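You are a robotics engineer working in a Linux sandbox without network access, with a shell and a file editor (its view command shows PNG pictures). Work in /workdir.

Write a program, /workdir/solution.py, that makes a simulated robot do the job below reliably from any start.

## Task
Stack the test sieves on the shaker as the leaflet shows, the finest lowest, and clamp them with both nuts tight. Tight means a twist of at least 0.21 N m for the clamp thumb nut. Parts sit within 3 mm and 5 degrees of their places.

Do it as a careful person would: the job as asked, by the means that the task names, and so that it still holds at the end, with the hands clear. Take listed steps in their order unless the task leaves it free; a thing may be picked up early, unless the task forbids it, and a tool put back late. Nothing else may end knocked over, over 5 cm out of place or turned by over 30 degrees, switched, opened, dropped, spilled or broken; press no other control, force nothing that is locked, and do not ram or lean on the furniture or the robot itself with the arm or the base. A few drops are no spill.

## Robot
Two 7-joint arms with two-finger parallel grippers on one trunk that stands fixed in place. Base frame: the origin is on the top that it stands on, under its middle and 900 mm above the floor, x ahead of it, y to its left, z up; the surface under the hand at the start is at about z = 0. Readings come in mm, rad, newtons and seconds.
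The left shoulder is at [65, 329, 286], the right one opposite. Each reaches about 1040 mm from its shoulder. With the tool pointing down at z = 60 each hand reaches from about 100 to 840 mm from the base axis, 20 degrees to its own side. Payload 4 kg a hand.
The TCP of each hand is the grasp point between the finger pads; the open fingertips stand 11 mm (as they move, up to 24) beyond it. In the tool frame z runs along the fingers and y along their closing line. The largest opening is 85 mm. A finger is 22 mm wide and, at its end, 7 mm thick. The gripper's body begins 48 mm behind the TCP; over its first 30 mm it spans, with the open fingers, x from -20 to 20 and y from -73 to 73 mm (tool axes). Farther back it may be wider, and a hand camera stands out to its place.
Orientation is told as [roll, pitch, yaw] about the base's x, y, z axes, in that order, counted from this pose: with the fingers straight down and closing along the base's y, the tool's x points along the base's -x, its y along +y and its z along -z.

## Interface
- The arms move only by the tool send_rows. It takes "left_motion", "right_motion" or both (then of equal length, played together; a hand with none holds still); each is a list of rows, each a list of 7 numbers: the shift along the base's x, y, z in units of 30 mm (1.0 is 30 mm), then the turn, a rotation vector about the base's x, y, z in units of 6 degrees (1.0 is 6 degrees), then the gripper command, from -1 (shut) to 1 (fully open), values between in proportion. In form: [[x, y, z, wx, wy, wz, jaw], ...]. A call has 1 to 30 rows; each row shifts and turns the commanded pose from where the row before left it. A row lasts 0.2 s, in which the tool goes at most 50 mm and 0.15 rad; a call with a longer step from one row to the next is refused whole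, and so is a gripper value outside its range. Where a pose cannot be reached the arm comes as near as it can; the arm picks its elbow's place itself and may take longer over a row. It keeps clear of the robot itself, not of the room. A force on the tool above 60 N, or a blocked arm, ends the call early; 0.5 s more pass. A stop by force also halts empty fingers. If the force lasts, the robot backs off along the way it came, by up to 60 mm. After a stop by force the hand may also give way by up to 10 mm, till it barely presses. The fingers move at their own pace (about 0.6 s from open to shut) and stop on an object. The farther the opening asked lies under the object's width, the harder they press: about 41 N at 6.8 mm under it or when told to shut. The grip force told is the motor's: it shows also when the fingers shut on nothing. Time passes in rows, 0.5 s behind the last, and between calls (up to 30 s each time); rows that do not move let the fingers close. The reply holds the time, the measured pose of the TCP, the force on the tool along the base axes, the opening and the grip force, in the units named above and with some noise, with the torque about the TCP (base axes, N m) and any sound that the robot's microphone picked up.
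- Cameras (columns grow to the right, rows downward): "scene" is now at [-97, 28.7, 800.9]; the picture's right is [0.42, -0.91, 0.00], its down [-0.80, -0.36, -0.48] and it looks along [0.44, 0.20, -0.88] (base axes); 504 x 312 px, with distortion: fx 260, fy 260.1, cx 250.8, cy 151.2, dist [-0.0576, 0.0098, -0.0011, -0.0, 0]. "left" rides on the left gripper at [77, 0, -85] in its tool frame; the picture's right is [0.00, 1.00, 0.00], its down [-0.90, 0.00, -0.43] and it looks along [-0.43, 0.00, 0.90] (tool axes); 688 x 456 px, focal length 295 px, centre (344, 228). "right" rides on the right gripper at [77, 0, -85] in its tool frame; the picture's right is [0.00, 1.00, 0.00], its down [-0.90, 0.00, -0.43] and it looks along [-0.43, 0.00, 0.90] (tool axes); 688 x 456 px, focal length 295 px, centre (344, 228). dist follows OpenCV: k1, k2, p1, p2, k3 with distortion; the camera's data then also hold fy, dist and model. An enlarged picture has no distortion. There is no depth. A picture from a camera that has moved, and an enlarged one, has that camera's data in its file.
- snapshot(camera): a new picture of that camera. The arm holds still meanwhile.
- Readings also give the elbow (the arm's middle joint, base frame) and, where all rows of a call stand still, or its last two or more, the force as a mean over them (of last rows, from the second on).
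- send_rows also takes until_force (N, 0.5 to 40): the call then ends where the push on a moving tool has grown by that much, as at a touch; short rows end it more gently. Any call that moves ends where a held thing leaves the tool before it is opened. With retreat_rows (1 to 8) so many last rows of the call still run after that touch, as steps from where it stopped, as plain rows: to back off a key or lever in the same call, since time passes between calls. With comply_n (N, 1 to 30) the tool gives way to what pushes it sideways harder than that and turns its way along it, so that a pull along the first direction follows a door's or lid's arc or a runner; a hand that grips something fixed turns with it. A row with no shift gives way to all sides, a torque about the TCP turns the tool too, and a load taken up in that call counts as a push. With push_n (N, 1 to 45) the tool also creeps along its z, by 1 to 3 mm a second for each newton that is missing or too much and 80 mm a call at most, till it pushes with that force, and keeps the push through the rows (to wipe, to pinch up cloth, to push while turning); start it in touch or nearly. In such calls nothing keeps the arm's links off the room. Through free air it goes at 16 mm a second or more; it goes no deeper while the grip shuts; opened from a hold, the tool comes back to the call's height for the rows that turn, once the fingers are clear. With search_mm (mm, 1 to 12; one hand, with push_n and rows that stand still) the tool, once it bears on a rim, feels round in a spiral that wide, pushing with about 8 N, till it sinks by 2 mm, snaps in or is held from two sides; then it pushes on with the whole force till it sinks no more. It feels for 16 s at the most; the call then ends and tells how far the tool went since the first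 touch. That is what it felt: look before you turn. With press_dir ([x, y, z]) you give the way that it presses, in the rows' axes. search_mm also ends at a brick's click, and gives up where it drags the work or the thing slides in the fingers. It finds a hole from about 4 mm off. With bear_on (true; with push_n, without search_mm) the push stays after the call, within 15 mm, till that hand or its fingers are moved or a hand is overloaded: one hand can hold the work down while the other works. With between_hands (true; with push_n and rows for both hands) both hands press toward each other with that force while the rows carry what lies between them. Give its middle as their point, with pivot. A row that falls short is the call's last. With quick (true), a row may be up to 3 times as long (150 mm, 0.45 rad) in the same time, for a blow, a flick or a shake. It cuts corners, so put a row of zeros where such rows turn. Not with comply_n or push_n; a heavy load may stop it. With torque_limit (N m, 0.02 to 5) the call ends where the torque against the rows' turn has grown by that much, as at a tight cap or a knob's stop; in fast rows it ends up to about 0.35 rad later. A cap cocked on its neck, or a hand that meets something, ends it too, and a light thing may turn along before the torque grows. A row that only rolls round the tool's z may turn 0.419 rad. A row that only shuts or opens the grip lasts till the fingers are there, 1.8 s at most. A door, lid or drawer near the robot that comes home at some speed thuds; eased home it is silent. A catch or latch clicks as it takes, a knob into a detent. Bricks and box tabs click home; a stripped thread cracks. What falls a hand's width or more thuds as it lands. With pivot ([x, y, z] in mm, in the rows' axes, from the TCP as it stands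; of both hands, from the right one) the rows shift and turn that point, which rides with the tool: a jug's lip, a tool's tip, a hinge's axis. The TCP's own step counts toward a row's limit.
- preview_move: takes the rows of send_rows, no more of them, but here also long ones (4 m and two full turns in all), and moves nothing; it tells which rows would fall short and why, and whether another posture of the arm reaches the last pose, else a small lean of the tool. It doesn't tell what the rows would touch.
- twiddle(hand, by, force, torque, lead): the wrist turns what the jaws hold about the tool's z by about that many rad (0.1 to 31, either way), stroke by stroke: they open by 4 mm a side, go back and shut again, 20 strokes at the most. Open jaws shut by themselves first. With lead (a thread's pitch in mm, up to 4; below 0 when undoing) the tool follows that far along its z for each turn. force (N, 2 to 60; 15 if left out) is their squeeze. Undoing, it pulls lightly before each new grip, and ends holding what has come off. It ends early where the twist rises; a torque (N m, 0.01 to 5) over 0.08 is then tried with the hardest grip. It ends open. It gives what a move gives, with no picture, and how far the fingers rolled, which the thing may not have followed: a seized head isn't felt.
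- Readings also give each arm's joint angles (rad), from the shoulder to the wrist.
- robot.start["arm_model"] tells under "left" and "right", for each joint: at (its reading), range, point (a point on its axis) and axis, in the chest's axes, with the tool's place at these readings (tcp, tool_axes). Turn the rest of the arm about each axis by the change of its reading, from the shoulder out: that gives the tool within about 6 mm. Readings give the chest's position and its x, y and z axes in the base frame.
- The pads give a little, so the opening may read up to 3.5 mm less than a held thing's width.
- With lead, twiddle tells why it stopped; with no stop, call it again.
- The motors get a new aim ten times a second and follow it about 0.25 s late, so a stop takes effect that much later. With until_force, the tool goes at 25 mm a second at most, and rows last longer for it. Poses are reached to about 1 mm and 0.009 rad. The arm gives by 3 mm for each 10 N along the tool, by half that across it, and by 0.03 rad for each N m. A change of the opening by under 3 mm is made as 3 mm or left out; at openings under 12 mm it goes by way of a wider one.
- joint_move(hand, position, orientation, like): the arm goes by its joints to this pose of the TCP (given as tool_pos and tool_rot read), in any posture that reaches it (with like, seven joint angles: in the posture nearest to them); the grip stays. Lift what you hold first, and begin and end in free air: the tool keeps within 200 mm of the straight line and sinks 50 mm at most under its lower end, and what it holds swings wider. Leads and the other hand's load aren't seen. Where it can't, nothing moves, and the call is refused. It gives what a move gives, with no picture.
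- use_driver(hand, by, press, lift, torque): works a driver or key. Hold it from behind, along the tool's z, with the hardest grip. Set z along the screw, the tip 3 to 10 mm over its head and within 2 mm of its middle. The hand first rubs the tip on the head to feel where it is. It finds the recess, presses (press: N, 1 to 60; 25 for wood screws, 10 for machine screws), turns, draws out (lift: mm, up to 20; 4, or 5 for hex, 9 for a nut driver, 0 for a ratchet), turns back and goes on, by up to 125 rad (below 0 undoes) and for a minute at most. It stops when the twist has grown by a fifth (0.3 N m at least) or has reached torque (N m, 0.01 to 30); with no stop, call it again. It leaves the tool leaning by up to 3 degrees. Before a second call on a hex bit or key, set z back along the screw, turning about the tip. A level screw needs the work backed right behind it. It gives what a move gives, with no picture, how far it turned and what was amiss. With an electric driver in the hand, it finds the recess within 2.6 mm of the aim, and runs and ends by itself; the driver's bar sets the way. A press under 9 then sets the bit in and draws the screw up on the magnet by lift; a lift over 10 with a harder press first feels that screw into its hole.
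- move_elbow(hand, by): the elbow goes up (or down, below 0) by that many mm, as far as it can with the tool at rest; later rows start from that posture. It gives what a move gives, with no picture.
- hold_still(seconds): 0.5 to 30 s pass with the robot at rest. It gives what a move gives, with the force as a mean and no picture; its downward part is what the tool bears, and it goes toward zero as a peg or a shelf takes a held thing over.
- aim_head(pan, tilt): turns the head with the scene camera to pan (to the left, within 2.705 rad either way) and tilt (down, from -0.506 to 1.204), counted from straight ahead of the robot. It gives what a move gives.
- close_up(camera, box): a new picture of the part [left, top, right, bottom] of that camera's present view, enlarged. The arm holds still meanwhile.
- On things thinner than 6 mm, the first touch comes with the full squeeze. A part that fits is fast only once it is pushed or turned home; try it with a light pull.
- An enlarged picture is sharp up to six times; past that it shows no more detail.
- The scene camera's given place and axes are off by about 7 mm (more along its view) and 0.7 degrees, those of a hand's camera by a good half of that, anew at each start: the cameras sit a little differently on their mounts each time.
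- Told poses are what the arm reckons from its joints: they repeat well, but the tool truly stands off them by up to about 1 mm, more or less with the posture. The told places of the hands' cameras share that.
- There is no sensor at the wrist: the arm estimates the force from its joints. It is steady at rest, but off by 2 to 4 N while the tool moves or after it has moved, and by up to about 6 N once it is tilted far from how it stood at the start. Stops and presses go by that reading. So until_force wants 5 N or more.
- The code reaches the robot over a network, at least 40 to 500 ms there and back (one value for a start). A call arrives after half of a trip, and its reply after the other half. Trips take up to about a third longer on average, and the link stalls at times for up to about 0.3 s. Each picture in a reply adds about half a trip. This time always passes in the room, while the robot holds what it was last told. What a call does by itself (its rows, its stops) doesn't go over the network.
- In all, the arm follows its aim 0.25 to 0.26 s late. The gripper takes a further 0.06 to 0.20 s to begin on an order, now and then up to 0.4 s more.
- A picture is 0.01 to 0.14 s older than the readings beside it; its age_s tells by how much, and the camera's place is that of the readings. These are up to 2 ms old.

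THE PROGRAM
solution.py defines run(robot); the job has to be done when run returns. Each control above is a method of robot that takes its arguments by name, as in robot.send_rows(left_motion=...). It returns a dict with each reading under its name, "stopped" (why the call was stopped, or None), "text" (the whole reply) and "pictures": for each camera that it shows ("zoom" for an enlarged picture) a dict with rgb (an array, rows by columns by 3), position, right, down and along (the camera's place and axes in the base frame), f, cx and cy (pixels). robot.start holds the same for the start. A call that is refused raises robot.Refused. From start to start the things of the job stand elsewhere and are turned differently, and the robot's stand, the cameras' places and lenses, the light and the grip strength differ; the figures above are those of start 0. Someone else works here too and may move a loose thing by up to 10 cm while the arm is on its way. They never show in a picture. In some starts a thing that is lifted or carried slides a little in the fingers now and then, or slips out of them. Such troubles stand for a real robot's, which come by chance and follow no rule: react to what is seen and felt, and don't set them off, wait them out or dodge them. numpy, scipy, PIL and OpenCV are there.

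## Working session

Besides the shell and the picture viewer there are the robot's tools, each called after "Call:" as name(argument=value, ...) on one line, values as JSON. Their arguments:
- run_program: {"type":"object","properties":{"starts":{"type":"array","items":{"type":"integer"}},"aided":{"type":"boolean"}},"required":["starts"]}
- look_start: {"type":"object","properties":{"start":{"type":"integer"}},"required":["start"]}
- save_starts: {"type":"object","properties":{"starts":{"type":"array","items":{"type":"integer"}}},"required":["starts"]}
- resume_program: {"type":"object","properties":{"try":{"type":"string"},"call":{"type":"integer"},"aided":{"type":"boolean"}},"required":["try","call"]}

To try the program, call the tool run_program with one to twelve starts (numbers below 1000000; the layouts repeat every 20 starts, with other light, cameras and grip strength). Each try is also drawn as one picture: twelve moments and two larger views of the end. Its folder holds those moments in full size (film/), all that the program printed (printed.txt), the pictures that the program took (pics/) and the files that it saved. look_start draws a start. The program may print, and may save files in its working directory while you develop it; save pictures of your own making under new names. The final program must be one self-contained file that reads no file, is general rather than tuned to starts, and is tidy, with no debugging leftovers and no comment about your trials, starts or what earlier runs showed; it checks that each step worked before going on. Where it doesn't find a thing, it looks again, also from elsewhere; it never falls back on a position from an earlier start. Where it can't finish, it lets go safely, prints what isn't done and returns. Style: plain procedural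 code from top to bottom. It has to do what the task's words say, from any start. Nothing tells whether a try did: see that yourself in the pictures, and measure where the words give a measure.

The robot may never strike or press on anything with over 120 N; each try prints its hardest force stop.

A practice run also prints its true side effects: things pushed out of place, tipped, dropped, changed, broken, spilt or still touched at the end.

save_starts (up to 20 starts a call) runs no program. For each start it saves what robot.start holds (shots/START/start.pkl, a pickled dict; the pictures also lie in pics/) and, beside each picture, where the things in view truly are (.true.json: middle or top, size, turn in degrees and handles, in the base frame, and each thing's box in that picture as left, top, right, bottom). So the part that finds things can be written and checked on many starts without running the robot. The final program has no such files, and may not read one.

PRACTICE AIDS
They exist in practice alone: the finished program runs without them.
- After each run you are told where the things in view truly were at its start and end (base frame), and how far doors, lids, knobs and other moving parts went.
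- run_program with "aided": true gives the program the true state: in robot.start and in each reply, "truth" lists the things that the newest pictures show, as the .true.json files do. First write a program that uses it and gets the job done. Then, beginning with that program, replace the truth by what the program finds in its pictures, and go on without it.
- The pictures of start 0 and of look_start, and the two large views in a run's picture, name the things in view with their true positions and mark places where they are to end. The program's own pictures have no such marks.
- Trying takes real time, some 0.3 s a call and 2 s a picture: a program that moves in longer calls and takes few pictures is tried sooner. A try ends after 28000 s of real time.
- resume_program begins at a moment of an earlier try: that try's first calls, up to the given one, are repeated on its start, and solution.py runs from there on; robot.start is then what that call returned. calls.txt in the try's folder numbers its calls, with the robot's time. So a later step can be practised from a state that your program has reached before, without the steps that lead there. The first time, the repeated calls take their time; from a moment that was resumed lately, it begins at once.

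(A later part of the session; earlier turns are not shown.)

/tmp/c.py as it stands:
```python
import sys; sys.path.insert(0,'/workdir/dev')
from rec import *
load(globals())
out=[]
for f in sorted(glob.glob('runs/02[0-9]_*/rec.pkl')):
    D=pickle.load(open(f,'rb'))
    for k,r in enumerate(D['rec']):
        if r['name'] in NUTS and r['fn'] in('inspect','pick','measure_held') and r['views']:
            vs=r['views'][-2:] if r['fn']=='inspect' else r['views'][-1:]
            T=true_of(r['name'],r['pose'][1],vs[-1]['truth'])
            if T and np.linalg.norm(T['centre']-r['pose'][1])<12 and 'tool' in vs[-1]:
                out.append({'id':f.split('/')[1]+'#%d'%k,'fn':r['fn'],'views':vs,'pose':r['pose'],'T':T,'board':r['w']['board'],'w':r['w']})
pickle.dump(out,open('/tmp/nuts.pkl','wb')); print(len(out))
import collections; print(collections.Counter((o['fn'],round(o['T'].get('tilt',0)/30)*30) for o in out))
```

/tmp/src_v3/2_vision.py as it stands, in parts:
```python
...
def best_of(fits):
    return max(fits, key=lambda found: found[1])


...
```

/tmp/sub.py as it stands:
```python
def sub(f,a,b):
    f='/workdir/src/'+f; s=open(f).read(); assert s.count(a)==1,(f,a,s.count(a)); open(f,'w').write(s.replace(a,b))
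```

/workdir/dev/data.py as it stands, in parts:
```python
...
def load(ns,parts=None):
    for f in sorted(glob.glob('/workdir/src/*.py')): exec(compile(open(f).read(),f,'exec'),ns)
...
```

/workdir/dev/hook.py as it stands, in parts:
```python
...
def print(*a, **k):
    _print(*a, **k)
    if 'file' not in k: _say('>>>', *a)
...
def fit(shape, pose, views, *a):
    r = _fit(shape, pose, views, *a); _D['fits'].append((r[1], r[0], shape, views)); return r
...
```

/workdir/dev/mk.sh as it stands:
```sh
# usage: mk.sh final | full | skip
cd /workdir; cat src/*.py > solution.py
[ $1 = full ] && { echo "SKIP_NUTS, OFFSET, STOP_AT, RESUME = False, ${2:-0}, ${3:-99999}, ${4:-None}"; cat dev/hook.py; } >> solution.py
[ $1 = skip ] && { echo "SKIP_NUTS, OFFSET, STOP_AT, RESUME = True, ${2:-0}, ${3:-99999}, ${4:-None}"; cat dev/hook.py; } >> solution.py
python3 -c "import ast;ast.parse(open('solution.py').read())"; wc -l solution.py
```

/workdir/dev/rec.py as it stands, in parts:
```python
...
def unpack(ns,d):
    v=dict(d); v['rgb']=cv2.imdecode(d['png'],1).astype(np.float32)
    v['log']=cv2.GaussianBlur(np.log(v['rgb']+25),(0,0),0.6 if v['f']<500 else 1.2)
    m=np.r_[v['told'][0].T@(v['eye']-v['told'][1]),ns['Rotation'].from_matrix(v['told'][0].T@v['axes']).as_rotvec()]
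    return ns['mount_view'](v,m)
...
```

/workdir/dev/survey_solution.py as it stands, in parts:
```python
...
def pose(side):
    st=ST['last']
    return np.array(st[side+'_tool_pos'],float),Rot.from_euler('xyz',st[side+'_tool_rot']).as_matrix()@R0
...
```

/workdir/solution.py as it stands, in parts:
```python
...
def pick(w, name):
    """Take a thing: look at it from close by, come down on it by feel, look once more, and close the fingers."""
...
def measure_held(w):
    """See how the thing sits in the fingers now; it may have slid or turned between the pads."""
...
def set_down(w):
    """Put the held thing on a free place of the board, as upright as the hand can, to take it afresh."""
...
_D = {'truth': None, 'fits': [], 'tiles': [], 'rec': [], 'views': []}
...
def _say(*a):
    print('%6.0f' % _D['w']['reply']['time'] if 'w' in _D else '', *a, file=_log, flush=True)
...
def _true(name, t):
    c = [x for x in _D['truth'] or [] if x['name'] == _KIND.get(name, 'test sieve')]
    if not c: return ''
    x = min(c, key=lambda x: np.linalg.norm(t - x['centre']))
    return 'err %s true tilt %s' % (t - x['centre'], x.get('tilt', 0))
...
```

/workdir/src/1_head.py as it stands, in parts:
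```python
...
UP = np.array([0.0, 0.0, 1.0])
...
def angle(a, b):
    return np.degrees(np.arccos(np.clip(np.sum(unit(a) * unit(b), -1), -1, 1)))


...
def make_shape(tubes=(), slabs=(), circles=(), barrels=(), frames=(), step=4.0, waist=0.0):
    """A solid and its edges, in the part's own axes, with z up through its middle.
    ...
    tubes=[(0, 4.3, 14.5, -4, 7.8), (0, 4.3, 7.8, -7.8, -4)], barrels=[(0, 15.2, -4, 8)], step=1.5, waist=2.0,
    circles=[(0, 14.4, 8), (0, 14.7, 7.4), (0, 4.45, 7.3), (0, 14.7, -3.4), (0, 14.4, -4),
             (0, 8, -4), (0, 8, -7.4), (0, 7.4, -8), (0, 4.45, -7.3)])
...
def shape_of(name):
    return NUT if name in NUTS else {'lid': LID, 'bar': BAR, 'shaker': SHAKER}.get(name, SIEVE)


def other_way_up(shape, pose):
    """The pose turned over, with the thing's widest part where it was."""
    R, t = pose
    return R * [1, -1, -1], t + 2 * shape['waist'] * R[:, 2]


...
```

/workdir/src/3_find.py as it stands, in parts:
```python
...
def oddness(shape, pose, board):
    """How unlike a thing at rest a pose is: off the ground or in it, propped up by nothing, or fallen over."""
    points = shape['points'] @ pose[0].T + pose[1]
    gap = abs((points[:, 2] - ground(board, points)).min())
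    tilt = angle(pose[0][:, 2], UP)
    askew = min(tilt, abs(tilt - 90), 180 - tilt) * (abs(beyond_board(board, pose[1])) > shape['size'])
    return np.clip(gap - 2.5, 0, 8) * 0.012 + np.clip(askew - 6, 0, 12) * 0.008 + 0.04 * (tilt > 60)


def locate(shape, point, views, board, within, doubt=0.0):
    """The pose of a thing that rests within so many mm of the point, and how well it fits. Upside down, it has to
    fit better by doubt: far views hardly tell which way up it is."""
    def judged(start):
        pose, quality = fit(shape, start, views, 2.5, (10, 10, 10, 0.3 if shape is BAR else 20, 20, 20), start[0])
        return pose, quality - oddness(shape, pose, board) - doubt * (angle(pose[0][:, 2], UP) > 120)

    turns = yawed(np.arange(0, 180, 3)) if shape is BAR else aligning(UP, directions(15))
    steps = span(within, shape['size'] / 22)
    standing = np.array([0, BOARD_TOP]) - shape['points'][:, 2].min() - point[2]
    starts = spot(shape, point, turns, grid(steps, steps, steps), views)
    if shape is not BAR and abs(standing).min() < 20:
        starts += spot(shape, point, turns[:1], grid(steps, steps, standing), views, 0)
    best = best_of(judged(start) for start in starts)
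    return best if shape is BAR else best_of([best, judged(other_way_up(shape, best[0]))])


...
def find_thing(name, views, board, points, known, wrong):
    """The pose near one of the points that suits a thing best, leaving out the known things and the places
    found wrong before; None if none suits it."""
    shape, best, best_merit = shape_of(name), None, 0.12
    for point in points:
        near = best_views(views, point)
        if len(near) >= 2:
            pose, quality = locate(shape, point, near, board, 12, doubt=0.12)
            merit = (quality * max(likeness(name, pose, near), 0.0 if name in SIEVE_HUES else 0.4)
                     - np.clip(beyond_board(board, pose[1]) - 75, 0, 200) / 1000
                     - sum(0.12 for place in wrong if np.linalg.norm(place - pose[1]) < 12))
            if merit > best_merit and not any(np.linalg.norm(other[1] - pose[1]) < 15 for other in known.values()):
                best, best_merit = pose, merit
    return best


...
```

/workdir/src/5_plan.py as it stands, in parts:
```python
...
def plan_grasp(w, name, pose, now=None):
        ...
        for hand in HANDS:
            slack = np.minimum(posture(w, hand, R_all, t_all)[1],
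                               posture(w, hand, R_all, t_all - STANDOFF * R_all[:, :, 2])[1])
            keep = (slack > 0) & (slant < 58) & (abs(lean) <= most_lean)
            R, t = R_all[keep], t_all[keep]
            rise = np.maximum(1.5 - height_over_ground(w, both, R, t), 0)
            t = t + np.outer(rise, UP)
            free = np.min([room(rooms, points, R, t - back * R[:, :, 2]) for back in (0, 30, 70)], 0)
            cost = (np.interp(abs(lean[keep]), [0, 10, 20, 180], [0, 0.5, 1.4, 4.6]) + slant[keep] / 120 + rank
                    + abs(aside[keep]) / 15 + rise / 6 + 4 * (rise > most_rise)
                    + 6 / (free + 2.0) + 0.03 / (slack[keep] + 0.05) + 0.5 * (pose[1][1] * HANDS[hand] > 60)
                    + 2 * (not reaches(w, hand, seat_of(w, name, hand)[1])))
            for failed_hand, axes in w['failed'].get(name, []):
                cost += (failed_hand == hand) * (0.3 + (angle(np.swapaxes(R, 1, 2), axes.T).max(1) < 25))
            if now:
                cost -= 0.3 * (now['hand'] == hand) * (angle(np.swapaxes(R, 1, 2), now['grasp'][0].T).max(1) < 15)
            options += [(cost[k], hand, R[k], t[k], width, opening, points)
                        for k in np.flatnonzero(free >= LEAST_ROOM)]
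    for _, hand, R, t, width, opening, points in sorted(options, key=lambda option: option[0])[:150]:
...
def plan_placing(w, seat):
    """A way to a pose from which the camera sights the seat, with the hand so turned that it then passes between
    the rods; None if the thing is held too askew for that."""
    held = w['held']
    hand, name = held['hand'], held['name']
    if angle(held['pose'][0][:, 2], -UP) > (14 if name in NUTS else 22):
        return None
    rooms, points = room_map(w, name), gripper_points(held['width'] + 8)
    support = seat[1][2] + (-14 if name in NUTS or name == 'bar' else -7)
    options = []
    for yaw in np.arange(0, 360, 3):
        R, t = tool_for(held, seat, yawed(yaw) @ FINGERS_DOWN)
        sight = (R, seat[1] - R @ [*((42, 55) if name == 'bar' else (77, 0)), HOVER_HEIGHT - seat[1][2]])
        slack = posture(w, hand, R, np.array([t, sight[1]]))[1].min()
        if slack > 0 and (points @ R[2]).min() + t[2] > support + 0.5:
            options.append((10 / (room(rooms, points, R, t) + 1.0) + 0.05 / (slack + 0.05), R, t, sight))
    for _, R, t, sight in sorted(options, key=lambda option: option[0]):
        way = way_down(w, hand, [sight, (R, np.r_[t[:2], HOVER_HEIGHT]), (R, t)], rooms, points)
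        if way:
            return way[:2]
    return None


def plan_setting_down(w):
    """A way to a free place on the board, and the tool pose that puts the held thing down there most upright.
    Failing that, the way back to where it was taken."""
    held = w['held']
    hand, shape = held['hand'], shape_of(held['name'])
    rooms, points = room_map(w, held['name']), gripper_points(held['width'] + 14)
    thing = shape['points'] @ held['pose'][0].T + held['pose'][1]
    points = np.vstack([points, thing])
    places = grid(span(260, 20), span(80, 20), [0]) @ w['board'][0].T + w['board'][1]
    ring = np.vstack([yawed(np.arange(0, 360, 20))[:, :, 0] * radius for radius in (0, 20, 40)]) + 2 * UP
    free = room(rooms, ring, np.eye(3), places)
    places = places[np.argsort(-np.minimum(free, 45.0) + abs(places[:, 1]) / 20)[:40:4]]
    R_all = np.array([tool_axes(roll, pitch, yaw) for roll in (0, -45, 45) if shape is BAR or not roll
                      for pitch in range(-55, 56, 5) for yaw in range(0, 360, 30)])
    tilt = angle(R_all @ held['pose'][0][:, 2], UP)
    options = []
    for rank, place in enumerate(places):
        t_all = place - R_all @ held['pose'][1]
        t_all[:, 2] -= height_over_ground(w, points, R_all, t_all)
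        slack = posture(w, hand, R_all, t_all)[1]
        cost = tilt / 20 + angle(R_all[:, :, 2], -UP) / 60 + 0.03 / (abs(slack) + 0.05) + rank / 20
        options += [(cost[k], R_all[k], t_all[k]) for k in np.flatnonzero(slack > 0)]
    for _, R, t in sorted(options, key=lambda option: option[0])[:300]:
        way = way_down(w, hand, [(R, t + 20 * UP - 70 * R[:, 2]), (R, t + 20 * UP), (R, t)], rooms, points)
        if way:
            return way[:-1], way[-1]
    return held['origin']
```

View /tmp/m.png

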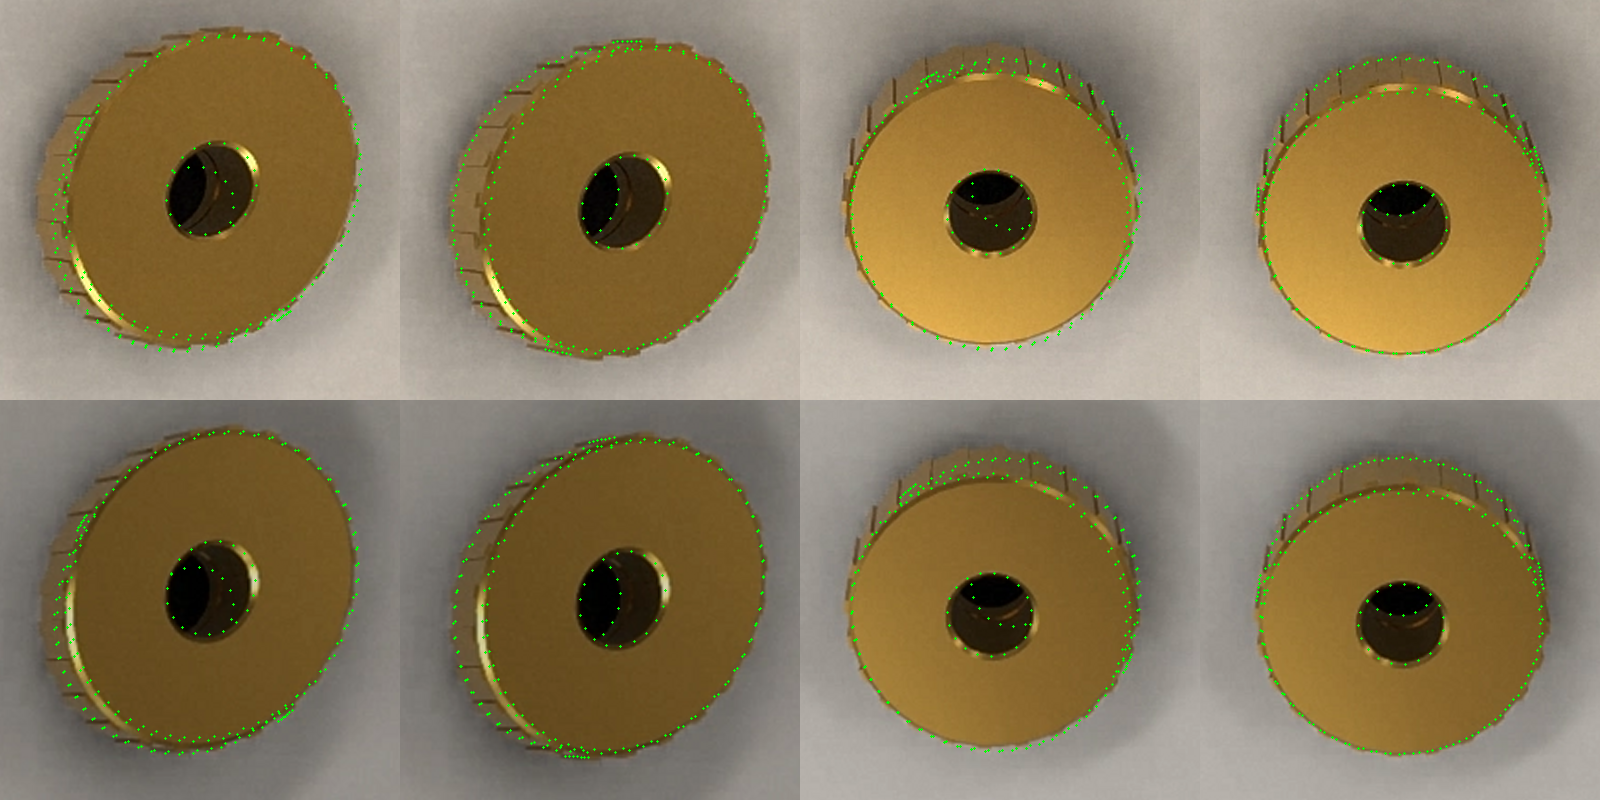

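```bash
cd /workdir; python3 /tmp/c.py; cat > /tmp/d2.py <<'E'
import sys; sys.path.insert(0,'/workdir/dev')
from rec import *
load(globals())
O=pickle.load(open('/tmp/nuts.pkl','rb'))
for o in O:
    o['V']=[unpack(globals(),d) for d in o['views']]
    if o['fn']=='measure_held': o['V'][0]['free'][:]=1
def mk(tf=14.4,tr=14.7,br=14.7,bf=14.4,h=4.45,d=0.7,side=15.2):
    C=[(0,tf,8),(0,tr,7.4),(0,h,8-d),(0,br,-3.4),(0,bf,-4),(0,8,-4),(0,8,-7.4),(0,7.4,-8),(0,h,d-8)]
    return make_shape(tubes=[(0,4.3,14.5,-4,7.8),(0,4.3,7.8,-7.8,-4)],barrels=[(0,side,-4,8)],step=1.5,waist=2.0,circles=[c for c in C if c[1]])
for nm,S in eval(sys.argv[1]):
    NUT=S; rows=[]
    for o in O:
        T=o['T']; tt=T.get('tilt',0); c=np.array(T['centre'],float); Rr,t=o['pose']
        if o['fn']=='inspect':
            g=locate(S,c+[3,-2,-1],o['V'],o['board'],10); m=0
        else:
            if 45<tt<135: continue
            if (Rr[2,2]<0)!=(tt>90): Rr,t=other_way_up(S,(Rr,t))
            g=best_of(fit(S,(Rr,t+u*UP),o['V'],2.5) for u in (0,-1.5)); m=g[1]-fit(S,other_way_up(S,g[0]),o['V'],2.5)[1]
        rows.append((['inspect','pick','measure_held'].index(o['fn']),tt>135,g[1],m,*(g[0][1]-c),abs(angle(g[0][0][:,2],UP)-tt)))
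    A=np.array(rows,float); print(nm)
    for f in range(3):
        for fl in (0,1):
            B=A[(A[:,0]==f)&(A[:,1]==fl)]
            print('  ',f,fl,len(B),'q %.2f min %.2f margin %.2f min %.2f  dz %.2f sd %.2f  dxy %.2f  tilt %.2f max %.1f'%(B[:,2].mean(),B[:,2].min(),B[:,3].mean(),B[:,3].min(),B[:,6].mean(),B[:,6].std(),np.hypot(B[:,4],B[:,5]).mean(),B[:,7].mean(),B[:,7].max()),flush=True)
E
python3 /tmp/d2.py "[('now',mk()),('br15',mk(br=15)),('both15',mk(tr=15,br=15))]" > /tmp/o1 & python3 /tmp/d2.py "[('14.85',mk(tr=14.85,br=14.85)),('tr15',mk(tr=15)),('one',mk(tf=0,tr=14.8,br=15,bf=14.5))]" > /tmp/o2; wait; cat /tmp/o1 /tmp/o2
```

```text
163
Counter({('measure_held', 0): 65, ('inspect', 0): 22, ('pick', 0): 22, ('measure_held', 180): 18, ('inspect', 180): 11, ('pick', 180): 10, ('inspect', 90): 4, ('pick', 90): 4, ('measure_held', 90): 4, ('inspect', 30): 1, ('pick', 30): 1, ('measure_held', 30): 1})
now
   0 0 27 q 0.45 min 0.30 margin 0.00 min 0.00  dz -1.09 sd 1.12  dxy 0.87  tilt 3.44 max 16.5
   0 1 11 q 0.43 min 0.37 margin 0.00 min 0.00  dz -0.92 sd 0.50  dxy 0.54  tilt 1.81 max 3.2
   1 0 23 q 0.59 min 0.52 margin 0.13 min 0.06  dz -1.50 sd 0.90  dxy 1.04  tilt 0.91 max 1.6
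   1 1 10 q 0.69 min 0.47 margin 0.12 min 0.08  dz -0.69 sd 0.67  dxy 0.74  tilt 0.78 max 1.9
   2 0 66 q 0.60 min 0.52 margin 0.12 min 0.08  dz -1.17 sd 0.85  dxy 1.10  tilt 0.91 max 2.0
   2 1 18 q 0.70 min 0.45 margin 0.13 min 0.08  dz 0.29 sd 1.03  dxy 1.33  tilt 1.01 max 4.6
br15
   0 0 27 q 0.46 min 0.32 margin 0.00 min 0.00  dz -1.23 sd 0.96  dxy 0.80  tilt 1.91 max 10.9
   0 1 11 q 0.47 min 0.40 margin 0.00 min 0.00  dz -1.17 sd 0.53  dxy 0.62  tilt 1.22 max 2.4
   1 0 23 q 0.57 min 0.50 margin 0.11 min 0.04  dz -1.94 sd 0.98  dxy 1.24  tilt 1.23 max 2.5
   1 1 10 q 0.71 min 0.44 margin 0.16 min 0.07  dz -1.10 sd 0.72  dxy 0.72  tilt 0.53 max 2.6
   2 0 66 q 0.59 min 0.51 margin 0.11 min 0.06  dz -1.72 sd 0.98  dxy 1.42  tilt 0.95 max 2.3
   2 1 18 q 0.70 min 0.46 margin 0.14 min 0.09  dz -0.47 sd 0.62  dxy 0.89  tilt 0.54 max 4.6
both15
   0 0 27 q 0.48 min 0.32 margin 0.00 min 0.00  dz -1.37 sd 0.90  dxy 0.83  tilt 1.31 max 10.3
   0 1 11 q 0.49 min 0.42 margin 0.00 min 0.00  dz -1.14 sd 0.55  dxy 0.61  tilt 0.74 max 1.3
   1 0 23 q 0.58 min 0.44 margin 0.13 min 0.04  dz -2.37 sd 0.91  dxy 1.27  tilt 0.93 max 1.8
   1 1 10 q 0.70 min 0.48 margin 0.13 min 0.07  dz -1.28 sd 0.62  dxy 0.67  tilt 0.65 max 1.9
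   2 0 66 q 0.59 min 0.52 margin 0.11 min 0.08  dz -1.97 sd 0.83  dxy 1.43  tilt 0.81 max 1.8
   2 1 18 q 0.68 min 0.46 margin 0.14 min 0.09  dz -0.82 sd 0.58  dxy 0.81  tilt 0.68 max 4.6
14.85
   0 0 27 q 0.46 min 0.34 margin 0.00 min 0.00  dz -1.23 sd 1.08  dxy 0.79  tilt 1.57 max 11.0
   0 1 11 q 0.45 min 0.38 margin 0.00 min 0.00  dz -1.03 sd 0.43  dxy 0.55  tilt 1.21 max 2.1
   1 0 23 q 0.59 min 0.51 margin 0.13 min 0.05  dz -1.88 sd 0.88  dxy 1.10  tilt 0.90 max 1.6
   1 1 10 q 0.69 min 0.47 margin 0.13 min 0.01  dz -1.33 sd 0.78  dxy 0.72  tilt 0.65 max 1.9
   2 0 66 q 0.60 min 0.52 margin 0.12 min 0.08  dz -1.61 sd 0.91  dxy 1.29  tilt 0.89 max 2.0
   2 1 18 q 0.70 min 0.45 margin 0.14 min 0.09  dz -0.45 sd 0.66  dxy 0.92  tilt 0.84 max 4.6
tr15
   0 0 27 q 0.47 min 0.35 margin 0.00 min 0.00  dz -1.34 sd 1.06  dxy 0.83  tilt 1.57 max 11.4
   0 1 11 q 0.45 min 0.39 margin 0.00 min 0.00  dz -0.96 sd 0.50  dxy 0.54  tilt 1.08 max 2.6
   1 0 23 q 0.61 min 0.53 margin 0.16 min 0.06  dz -1.83 sd 0.97  dxy 1.07  tilt 0.58 max 1.2
   1 1 10 q 0.68 min 0.48 margin 0.08 min -0.01  dz -1.15 sd 0.69  dxy 0.68  tilt 1.03 max 1.9
   2 0 66 q 0.60 min 0.51 margin 0.13 min 0.06  dz -1.40 sd 0.85  dxy 1.16  tilt 0.61 max 1.7
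   2 1 18 q 0.69 min 0.45 margin 0.13 min 0.04  dz -0.18 sd 0.94  dxy 1.07  tilt 1.23 max 4.6
one
   0 0 27 q 0.46 min 0.35 margin 0.00 min 0.00  dz -1.25 sd 0.89  dxy 0.80  tilt 1.49 max 4.0
   0 1 11 q 0.54 min 0.46 margin 0.00 min 0.00  dz -1.12 sd 0.57  dxy 0.61  tilt 0.85 max 1.4
   1 0 23 q 0.55 min 0.47 margin 0.07 min -0.03  dz -1.68 sd 0.74  dxy 0.90  tilt 1.48 max 2.3
   1 1 10 q 0.77 min 0.51 margin 0.26 min 0.13  dz -1.38 sd 0.59  dxy 0.72  tilt 0.87 max 5.9
   2 0 66 q 0.55 min 0.39 margin 0.07 min -0.17  dz -1.03 sd 0.90  dxy 1.07  tilt 0.96 max 2.6
   2 1 18 q 0.73 min 0.47 margin 0.24 min 0.06  dz -0.36 sd 1.23  dxy 1.08  tilt 0.59 max 4.4
```

```bash
cd /workdir; sed -e "s/^        rows.append/        if o['fn']=='inspect': print(o['id'],tt,'%.1f q %.2f flipmargin %.2f'%(angle(g[0][0][:,2],UP),g[1],g[1]-fit(S,other_way_up(S,g[0]),o['V'],2.5)[1]),g[0][1]-c)\n        rows.append/" -e "s/^    for o in O:/    for o in [o for o in O if o['fn']=='inspect']:/" -e '/A=np.array/,$d' /tmp/d2.py > /tmp/d3.py; python3 /tmp/d3.py "[('tr15',mk(tr=15))]" > /tmp/o1 & python3 /tmp/d3.py "[('x',mk(tr=15,br=14.85))]" | cut -d' ' -f3-7 > /tmp/o2; wait; paste /tmp/o1 /tmp/o2
```

```text
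023_start68#70 0 2.8 q 0.45 flipmargin 0.09 [ 0.37  0.9  -0.23]	1.8 q 0.46 flipmargin 0.10
023_start68#77 0 1.1 q 0.48 flipmargin 0.10 [-0.36  0.98 -2.28]	0.9 q 0.50 flipmargin 0.12
023_start69#73 0 0.9 q 0.49 flipmargin 0.11 [ 0.59  0.72 -0.93]	0.9 q 0.49 flipmargin 0.13
023_start69#80 0 1.2 q 0.53 flipmargin 0.12 [-0.08  0.26 -0.88]	0.8 q 0.53 flipmargin 0.11
023_start72#80 0 1.6 q 0.40 flipmargin 0.08 [-0.5   0.88 -1.31]	1.3 q 0.42 flipmargin 0.10
023_start72#87 0 1.0 q 0.52 flipmargin 0.11 [-2.35 -0.05 -4.36]	1.1 q 0.52 flipmargin 0.10
023_start73#73 0 2.0 q 0.38 flipmargin 0.08 [-0.21 -1.11 -1.76]	1.6 q 0.42 flipmargin 0.09
023_start73#80 0 1.1 q 0.58 flipmargin 0.11 [ 0.3   0.12 -1.94]	0.7 q 0.58 flipmargin 0.13
024_start74#75 0 0.4 q 0.36 flipmargin 0.06 [ 1.29  0.73 -2.42]	0.4 q 0.36 flipmargin 0.05
024_start74#81 0 0.7 q 0.56 flipmargin 0.18 [ 0.59  1.11 -1.69]	0.5 q 0.56 flipmargin 0.16
024_start75#70 0 0.4 q 0.58 flipmargin 0.13 [ 1.02  0.21 -1.82]	0.6 q 0.58 flipmargin 0.13
024_start75#77 41 42.1 q 0.57 flipmargin 0.11 [1.41 0.51 0.38]	41.7 q 0.56 flipmargin 0.13
024_start76#72 0 0.5 q 0.52 flipmargin 0.11 [-0.23  0.18 -1.51]	0.6 q 0.53 flipmargin 0.12
024_start76#78 0 0.3 q 0.51 flipmargin 0.10 [ 0.63 -0.69 -1.07]	0.1 q 0.51 flipmargin 0.11
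024_start77#70 0 5.5 q 0.38 flipmargin 0.03 [-0.4   0.83 -1.59]	4.5 q 0.36 flipmargin 0.03
024_start77#76 0 0.6 q 0.55 flipmargin 0.13 [ 0.18 -0.47 -1.61]	0.0 q 0.56 flipmargin 0.13
024_start78#70 0 0.0 q 0.51 flipmargin 0.21 [ 0.42  0.31 -1.41]	0.3 q 0.51 flipmargin 0.15
024_start78#73 0 1.5 q 0.38 flipmargin 0.07 [ 0.37 -0.43 -1.71]	1.3 q 0.39 flipmargin 0.09
024_start78#75 180 178.9 q 0.49 flipmargin 0.09 [ 0.5   0.18 -0.32]	179.0 q 0.51 flipmargin 0.09
024_start78#77 180 178.7 q 0.46 flipmargin 0.10 [ 0.01  0.04 -0.76]	178.7 q 0.49 flipmargin 0.12
024_start78#83 90 89.0 q 0.47 flipmargin -0.00 [ 0.55 -0.25 -1.51]	88.6 q 0.48 flipmargin -0.01
024_start78#86 180 179.6 q 0.41 flipmargin 0.01 [ 0.31  0.12 -1.62]	179.7 q 0.44 flipmargin 0.04
024_start78#92 180 179.0 q 0.45 flipmargin 0.07 [-0.02  0.74 -0.53]	179.2 q 0.45 flipmargin 0.02
024_start78#98 180 179.7 q 0.39 flipmargin -0.03 [-0.54  0.42 -1.32]	179.8 q 0.40 flipmargin -0.02
024_start78#104 180 178.8 q 0.41 flipmargin 0.00 [ 0.53  0.95 -1.05]	178.8 q 0.43 flipmargin 0.00
024_start78#105 180 177.8 q 0.45 flipmargin -0.01 [ 0.72 -0.11 -0.04]	178.4 q 0.47 flipmargin 0.02
024_start79#83 0 0.6 q 0.43 flipmargin 0.09 [-0.29 -0.79 -0.92]	0.9 q 0.44 flipmargin 0.09
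024_start79#89 0 1.2 q 0.48 flipmargin 0.10 [-0.17 -0.73 -2.84]	1.4 q 0.50 flipmargin 0.11
024_start79#91 0 11.4 q 0.45 flipmargin 0.07 [-0.35  0.04  1.66]	4.5 q 0.45 flipmargin 0.11
025_start78#0 180 178.9 q 0.47 flipmargin 0.05 [ 0.65  0.36 -1.28]	178.8 q 0.47 flipmargin 0.08
025_start78#2 90 89.2 q 0.46 flipmargin -0.02 [ 0.97 -0.14 -1.25]	88.9 q 0.47 flipmargin -0.01
025_start78#5 90 87.4 q 0.35 flipmargin 0.03 [ 0.    0.31 -0.21]	87.4 q 0.35 flipmargin 0.04
025_start78#8 0 0.6 q 0.38 flipmargin 0.10 [-0.5   0.16 -1.23]	0.3 q 0.42 flipmargin 0.11
025_start78#14 180 179.5 q 0.46 flipmargin 0.06 [ 0.4  -0.13 -0.98]	179.0 q 0.47 flipmargin 0.05
025_start78#17 180 177.4 q 0.48 flipmargin 0.05 [ 0.5  -0.17 -0.93]	177.8 q 0.49 flipmargin 0.06
025_start78#20 180 179.8 q 0.48 flipmargin 0.10 [-0.14 -0.05 -1.7 ]	179.7 q 0.49 flipmargin 0.15
025_start78#23 90 90.4 q 0.47 flipmargin 0.08 [ 0.13  0.43 -0.69]	90.6 q 0.46 flipmargin 0.06
025_start78#26 0 0.8 q 0.42 flipmargin 0.12 [ 0.18 -0.39 -1.17]	0.4 q 0.42 flipmargin 0.21
```

```bash
cd /workdir; python3 - <<'E'
import sys; sys.path.insert(0,'/tmp')
from sub import sub
sub('1_head.py',"(0, 14.7, 7.4), (0, 4.45, 7.3), (0, 14.7, -3.4)","(0, 15, 7.4), (0, 4.45, 7.3), (0, 14.85, -3.4)")
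sub('3_find.py'," + 0.04 * (tilt > 60)\n","\n")
sub('3_find.py',"off the ground or in it, propped up by nothing, or fallen over.","off the ground or in it, or propped up by nothing.")
sub('3_find.py',"within, doubt=0.0):","within, doubt=0.02):")
sub('3_find.py',"doubt * (angle(pose[0][:, 2], UP) > 120)","doubt * (angle(pose[0][:, 2], UP) / 180) ** 2")
sub('3_find.py',"doubt=0.12","doubt=0.17")
sub('5_plan.py',"""            cost = (np.interp(abs(lean[keep]), [0, 10, 20, 180], [0, 0.5, 1.4, 4.6]) + slant[keep] / 120 + rank
                    + abs(aside[keep]) / 15 + rise / 6 + 4 * (rise > most_rise)
""","""            cost = (np.interp(abs(lean[keep]), [0, 10, 20, 140, 180], [0, 0.5, 1.4, 3.8, 16]) + rank
                    + slant[keep] / 120 + abs(aside[keep]) / 15 + rise / 6 + 4 * (rise > most_rise)
""")
E
python3 /tmp/d2.py "[('new',NUT)]"; awk 'length>120{print FILENAME": "FNR}' src/*.py
```

```text
new
   0 0 27 q 0.48 min 0.36 margin 0.00 min 0.00  dz -1.42 sd 0.87  dxy 0.83  tilt 1.15 max 4.5
   0 1 11 q 0.48 min 0.42 margin 0.00 min 0.00  dz -1.01 sd 0.47  dxy 0.56  tilt 1.00 max 2.2
   1 0 23 q 0.59 min 0.50 margin 0.14 min 0.06  dz -2.16 sd 0.91  dxy 1.13  tilt 0.78 max 1.6
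   1 1 10 q 0.69 min 0.48 margin 0.10 min 0.02  dz -1.28 sd 0.64  dxy 0.69  tilt 0.79 max 1.9
   2 0 66 q 0.59 min 0.52 margin 0.12 min 0.07  dz -1.72 sd 0.84  dxy 1.29  tilt 0.72 max 1.9
   2 1 18 q 0.69 min 0.45 margin 0.13 min 0.06  dz -0.58 sd 0.70  dxy 0.91  tilt 0.95 max 4.6
```

```bash
cd /workdir; sed -i 's/(0, 14.85, -3.4)/(0, 14.8, -3.4)/' src/1_head.py; cat > dev/overturn.sh <<'E'
# usage: overturn.sh "['pan','lid']"   (after mk.sh skip/full)
cd /workdir; python3 - "$1" <<'P'
import sys,re
s=open('src/5_plan.py').read(); f=s[s.index('def plan_setting_down'):]
f=f.replace('def plan_setting_down','def _over').replace("[0][:, 2], UP)\n    options","[0][:, 2], -UP)\n    options"); assert '-UP)\n    options' in f
open('solution.py','a').write('\n'+f+'''
_todo=%s
_inst,_pg,_psd=install,plan_grasp,plan_setting_down
def install(w,name):
    global plan_grasp,plan_setting_down,MOST_TRIES
    MOST_TRIES=16
    if name not in _todo: return _inst(w,name)
    plan_grasp=lambda w,n,pose,now=None: _pg(w,n,other_way_up(shape_of(n),pose),now); plan_setting_down=_over
    try:
        pick(w,name); measure_held(w); set_down(w)
        _D['truth']=w['robot'].snapshot(camera='scene')['truth']; tilt=float(_true(name,w['things'][name][1]).split()[-1]); _say('DEV tilt now',tilt)
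        if tilt>135: _todo.remove(name); w['stale']=True; _say('DEV overturned',name)
    finally: plan_grasp,plan_setting_down=_pg,_psd
'''%sys.argv[1])
P
E
bash dev/mk.sh skip; bash dev/overturn.sh "['pan','400 um sieve','1000 um sieve','lid','first nut']"; tail -14 solution.py
```

```text
1596 solution.py


_todo=['pan','400 um sieve','1000 um sieve','lid','first nut']
_inst,_pg,_psd=install,plan_grasp,plan_setting_down
def install(w,name):
    global plan_grasp,plan_setting_down,MOST_TRIES
    MOST_TRIES=16
    if name not in _todo: return _inst(w,name)
    plan_grasp=lambda w,n,pose,now=None: _pg(w,n,other_way_up(shape_of(n),pose),now); plan_setting_down=_over
    try:
        pick(w,name); measure_held(w); set_down(w)
        _D['truth']=w['robot'].snapshot(camera='scene')['truth']; tilt=float(_true(name,w['things'][name][1]).split()[-1]); _say('DEV tilt now',tilt)
        if tilt>135: _todo.remove(name); w['stale']=True; _say('DEV overturned',name)
    finally: plan_grasp,plan_setting_down=_pg,_psd
```

Call:
run_program(starts=[503,510], aided=true)

```text
start 503: the program ran to its end; ended at 2166 s after 932 calls; force stops 0; side effects: none; picture: runs/026_start503/film.png
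truly, at the start (base frame, mm): sieve shaker middle [350.0, -20.0, 123.0], turned -90.0 degrees; catch pan middle [330.0, -187.0, 25.0], turned -176.0 degrees; test sieve middle [353.0, 233.0, 25.0], turned -68.0 degrees; test sieve middle [423.0, -168.0, 25.0], turned -35.0 degrees; test sieve middle [249.0, 133.0, 25.0], turned -173.0 degrees; test sieve middle [230.0, -157.0, 25.0], turned -44.0 degrees; test sieve middle [463.0, 39.0, 25.0], turned -22.0 degrees; test sieve middle [307.0, -310.0, 25.0], turned 108.0 degrees; sieve lid middle [446.0, 218.0, 24.0], turned 59.0 degrees; clamp bar middle [250.0, -20.0, 25.0], turned -90.0 degrees; clamp thumb nut middle [221.0, 304.0, 10.0], turned -115.0 degrees; clamp thumb nut middle [213.0, -357.0, 8.0], turned -177.0 degrees; sealer jaw middle [640.0, -451.0, 160.0], turned to -24.0 degrees (shut -24.0, open 0.0); sieve stack leaflet middle [618.0, 174.0, 133.0], turned -88.0 degrees; print key middle [593.0, -160.0, 79.0], slid to -0.0 (shut 0.0, open 3.0); roasted bean jar middle [410.0, 350.0, 50.0], turned -90.0 degrees
truly, at the end (base frame, mm): sieve shaker middle [350.0, -20.0, 123.0], turned -90.0 degrees; catch pan middle [415.0, -280.0, 41.0], turned 2.0 degrees; test sieve middle [353.0, 233.0, 25.0], turned -68.0 degrees; test sieve middle [423.0, -168.0, 25.0], turned -35.0 degrees; test sieve middle [249.0, 133.0, 25.0], turned -173.0 degrees; test sieve middle [230.0, -157.0, 25.0], turned -44.0 degrees; test sieve middle [463.0, 39.0, 25.0], turned -22.0 degrees; test sieve middle [307.0, -310.0, 25.0], turned 108.0 degrees; sieve lid middle [446.0, 218.0, 24.0], turned 59.0 degrees; clamp bar middle [250.0, -20.0, 25.0], turned -90.0 degrees; clamp thumb nut middle [221.0, 304.0, 10.0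], turned -115.0 degrees; clamp thumb nut middle [213.0, -357.0, 8.0], turned -177.0 degrees; teal t-shirt middle [98.0, 734.0, 32.0], its own corners (two of the hem, then the upper outer ends) [[19.0, 729.0, 1.0], [91.0, 739.0, 1.0], [148.0, 636.0, 1.0], [43.0, 811.0, 1.0]], the middle of its top edge [182.0, 712.0, 5.0], 20% lying open; bench brush middle [250.0, 670.0, 7.0], turned -82.0 degrees; probe thermometer middle [249.0, 443.0, 9.0], turned -100.0 degrees; sample pouch middle [320.0, -645.0, 6.0]
truly, parts that move: sealer jaw turns from -24 (shut) to 0 (open) degrees: -24 at the start, -24 to -24 on the way, -24 at the end; print key slides from 0 (shut) to 3 (open) mm: -0 at the start, -0 to -0 on the way, -0 at the end; grinder crank turns from 0 (shut) to 360 (open) degrees: -0 at the start, -0 to -0 on the way, -0 at the end; label printer cover turns from 0 (shut) to 95 (open) degrees: -0 at the start, -0 to -0 on the way, -0 at the end; sealer timer dial turns from 0 (shut) to 100 (open) degrees: 0 at the start, 0 to 0 on the way, 0 at the end
Trouble: the pan is not where it was seen
Trouble: the pan is not where it was seen
Trouble: the pan is not where it was seen
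Trouble: the pan is not where it was seen
Trouble: the pan is not where it was seen
Trouble: the pan is not where it was seen
Trouble: the pan lies the other way up
Trouble: the pan lies the other way up
Trouble: the pan has been moved
Not done: the pan is not in its place.
Not done: the 200 um sieve is not in its place.
Not done: the 400 um sieve is not in its place.
Not done: the 600 um sieve is not in its place.
Not done: the 800 um sieve is not in its place.
Not done: the 1000 um sieve is not in its place.
Not done: the 1200 um sieve is not in its place.
Not done: the lid is not in its place.
Not done: the bar is not in its place.
Not done: the first nut is not in its place.
Not done: the second nut is not in its place.
Not done: the first nut is not known to be tight.
Not done: the second nut is not known to be tight.

start 510: the program ran to its end; ended at 2276 s after 1039 calls; force stops 0; side effects: none; picture: runs/026_start510/film.png
truly, at the start (base frame, mm): sieve shaker middle [378.0, 73.0, 123.0], turned 47.0 degrees; catch pan middle [420.0, -191.0, 25.0], turned 25.0 degrees; test sieve middle [452.0, 240.0, 25.0], turned 124.0 degrees; test sieve middle [450.0, -98.0, 25.0], turned 154.0 degrees; test sieve middle [210.0, 357.0, 25.0], turned -175.0 degrees; test sieve middle [335.0, -225.0, 25.0], turned -4.0 degrees; test sieve middle [323.0, 230.0, 25.0], turned -10.0 degrees; test sieve middle [229.0, -127.0, 25.0], turned -16.0 degrees; sieve lid middle [407.0, 359.0, 24.0], turned 22.0 degrees; clamp bar middle [250.0, 80.0, 25.0], turned -90.0 degrees; clamp thumb nut middle [166.0, 263.0, 8.0], turned -142.0 degrees; clamp thumb nut middle [170.0, -193.0, 8.0], turned 176.0 degrees; sieve stack leaflet middle [630.0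, 305.0, 133.0], turned -86.0 degrees; print key middle [593.0, -60.0, 79.0], slid to -0.0 (shut 0.0, open 3.0); roasted bean jar middle [410.0, 450.0, 50.0], turned -90.0 degrees; label printer cover middle [661.0, -20.0, 91.0], turned to -0.0 degrees (shut 0.0, open 95.0)
truly, at the end (base frame, mm): sieve shaker middle [378.0, 73.0, 123.0], turned 47.0 degrees; catch pan middle [339.0, -139.0, 25.0], turned 7.0 degrees; test sieve middle [452.0, 240.0, 25.0], turned 124.0 degrees; test sieve middle [450.0, -98.0, 25.0], turned 154.0 degrees; test sieve middle [210.0, 357.0, 25.0], turned -175.0 degrees; test sieve middle [334.0, -226.0, 25.0], turned -5.0 degrees; test sieve middle [323.0, 230.0, 25.0], turned -10.0 degrees; test sieve middle [229.0, -127.0, 25.0], turned -16.0 degrees; sieve lid middle [407.0, 359.0, 24.0], turned 22.0 degrees; clamp bar middle [250.0, 80.0, 25.0], turned -90.0 degrees; clamp thumb nut middle [166.0, 263.0, 8.0], turned -142.0 degrees; clamp thumb nut middle [170.0, -193.0, 8.0], turned 176.0 degrees; probe thermometer middle [248.0, 543.0, 9.0], turned -100.0 degrees; sample pouch middle [320.0, -545.0, 6.0]; teal t-shirt middle [98.0, 834.0, 32.0], its own corners (two of the hem, then the upper outer ends) [[19.0, 829.0, 1.0], [91.0, 839.0, 1.0], [147.0, 736.0, 1.0], [43.0, 911.0, 1.0]], the middle of its top edge [182.0, 812.0, 5.0], 20% lying open; cup of grounds middle [370.0, 580.0, 33.0], turned -90.0 degrees
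truly, parts that move: print key slides from 0 (shut) to 3 (open) mm: -0 at the start, -0 to -0 on the way, -0 at the end; label printer cover turns from 0 (shut) to 95 (open) degrees: -0 at the start, -0 to -0 on the way, -0 at the end; sealer jaw turns from -24 (shut) to 0 (open) degrees: -24 at the start, -24 to -24 on the way, -24 at the end; grinder crank turns from 0 (shut) to 360 (open) degrees: -0 at the start, -0 to -0 on the way, -0 at the end; sealer timer dial turns from 0 (shut) to 100 (open) degrees: 0 at the start, 0 to 0 on the way, 0 at the end
Trouble: the pan is not where it was seen
Trouble: the pan is not where it was seen
Trouble: the pan has been moved
Trouble: the pan is not where it was seen
Trouble: the pan is not where it was seen
Trouble: the pan is not where it was seen
Trouble: the pan is not to be seen
Trouble: the pan is not to be seen
Trouble: the pan is not where it was seen
Trouble: the pan is not to be seen
Trouble: the pan is not where it was seen
Trouble: the pan is not to be seen
Not done: the pan is not in its place.
Not done: the 200 um sieve is not in its place.
Not done: the 400 um sieve is not in its place.
Not done: the 600 um sieve is not in its place.
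Not done: the 800 um sieve is not in its place.
Not done: the 1000 um sieve is not in its place.
Not done: the 1200 um sieve is not in its place.
Not done: the lid is not in its place.
Not done: the bar is not in its place.
Not done: the first nut is not in its place.
Not done: the second nut is not in its place.
Not done: the first nut is not known to be tight.
Not done: the second nut is not known to be tight.
```

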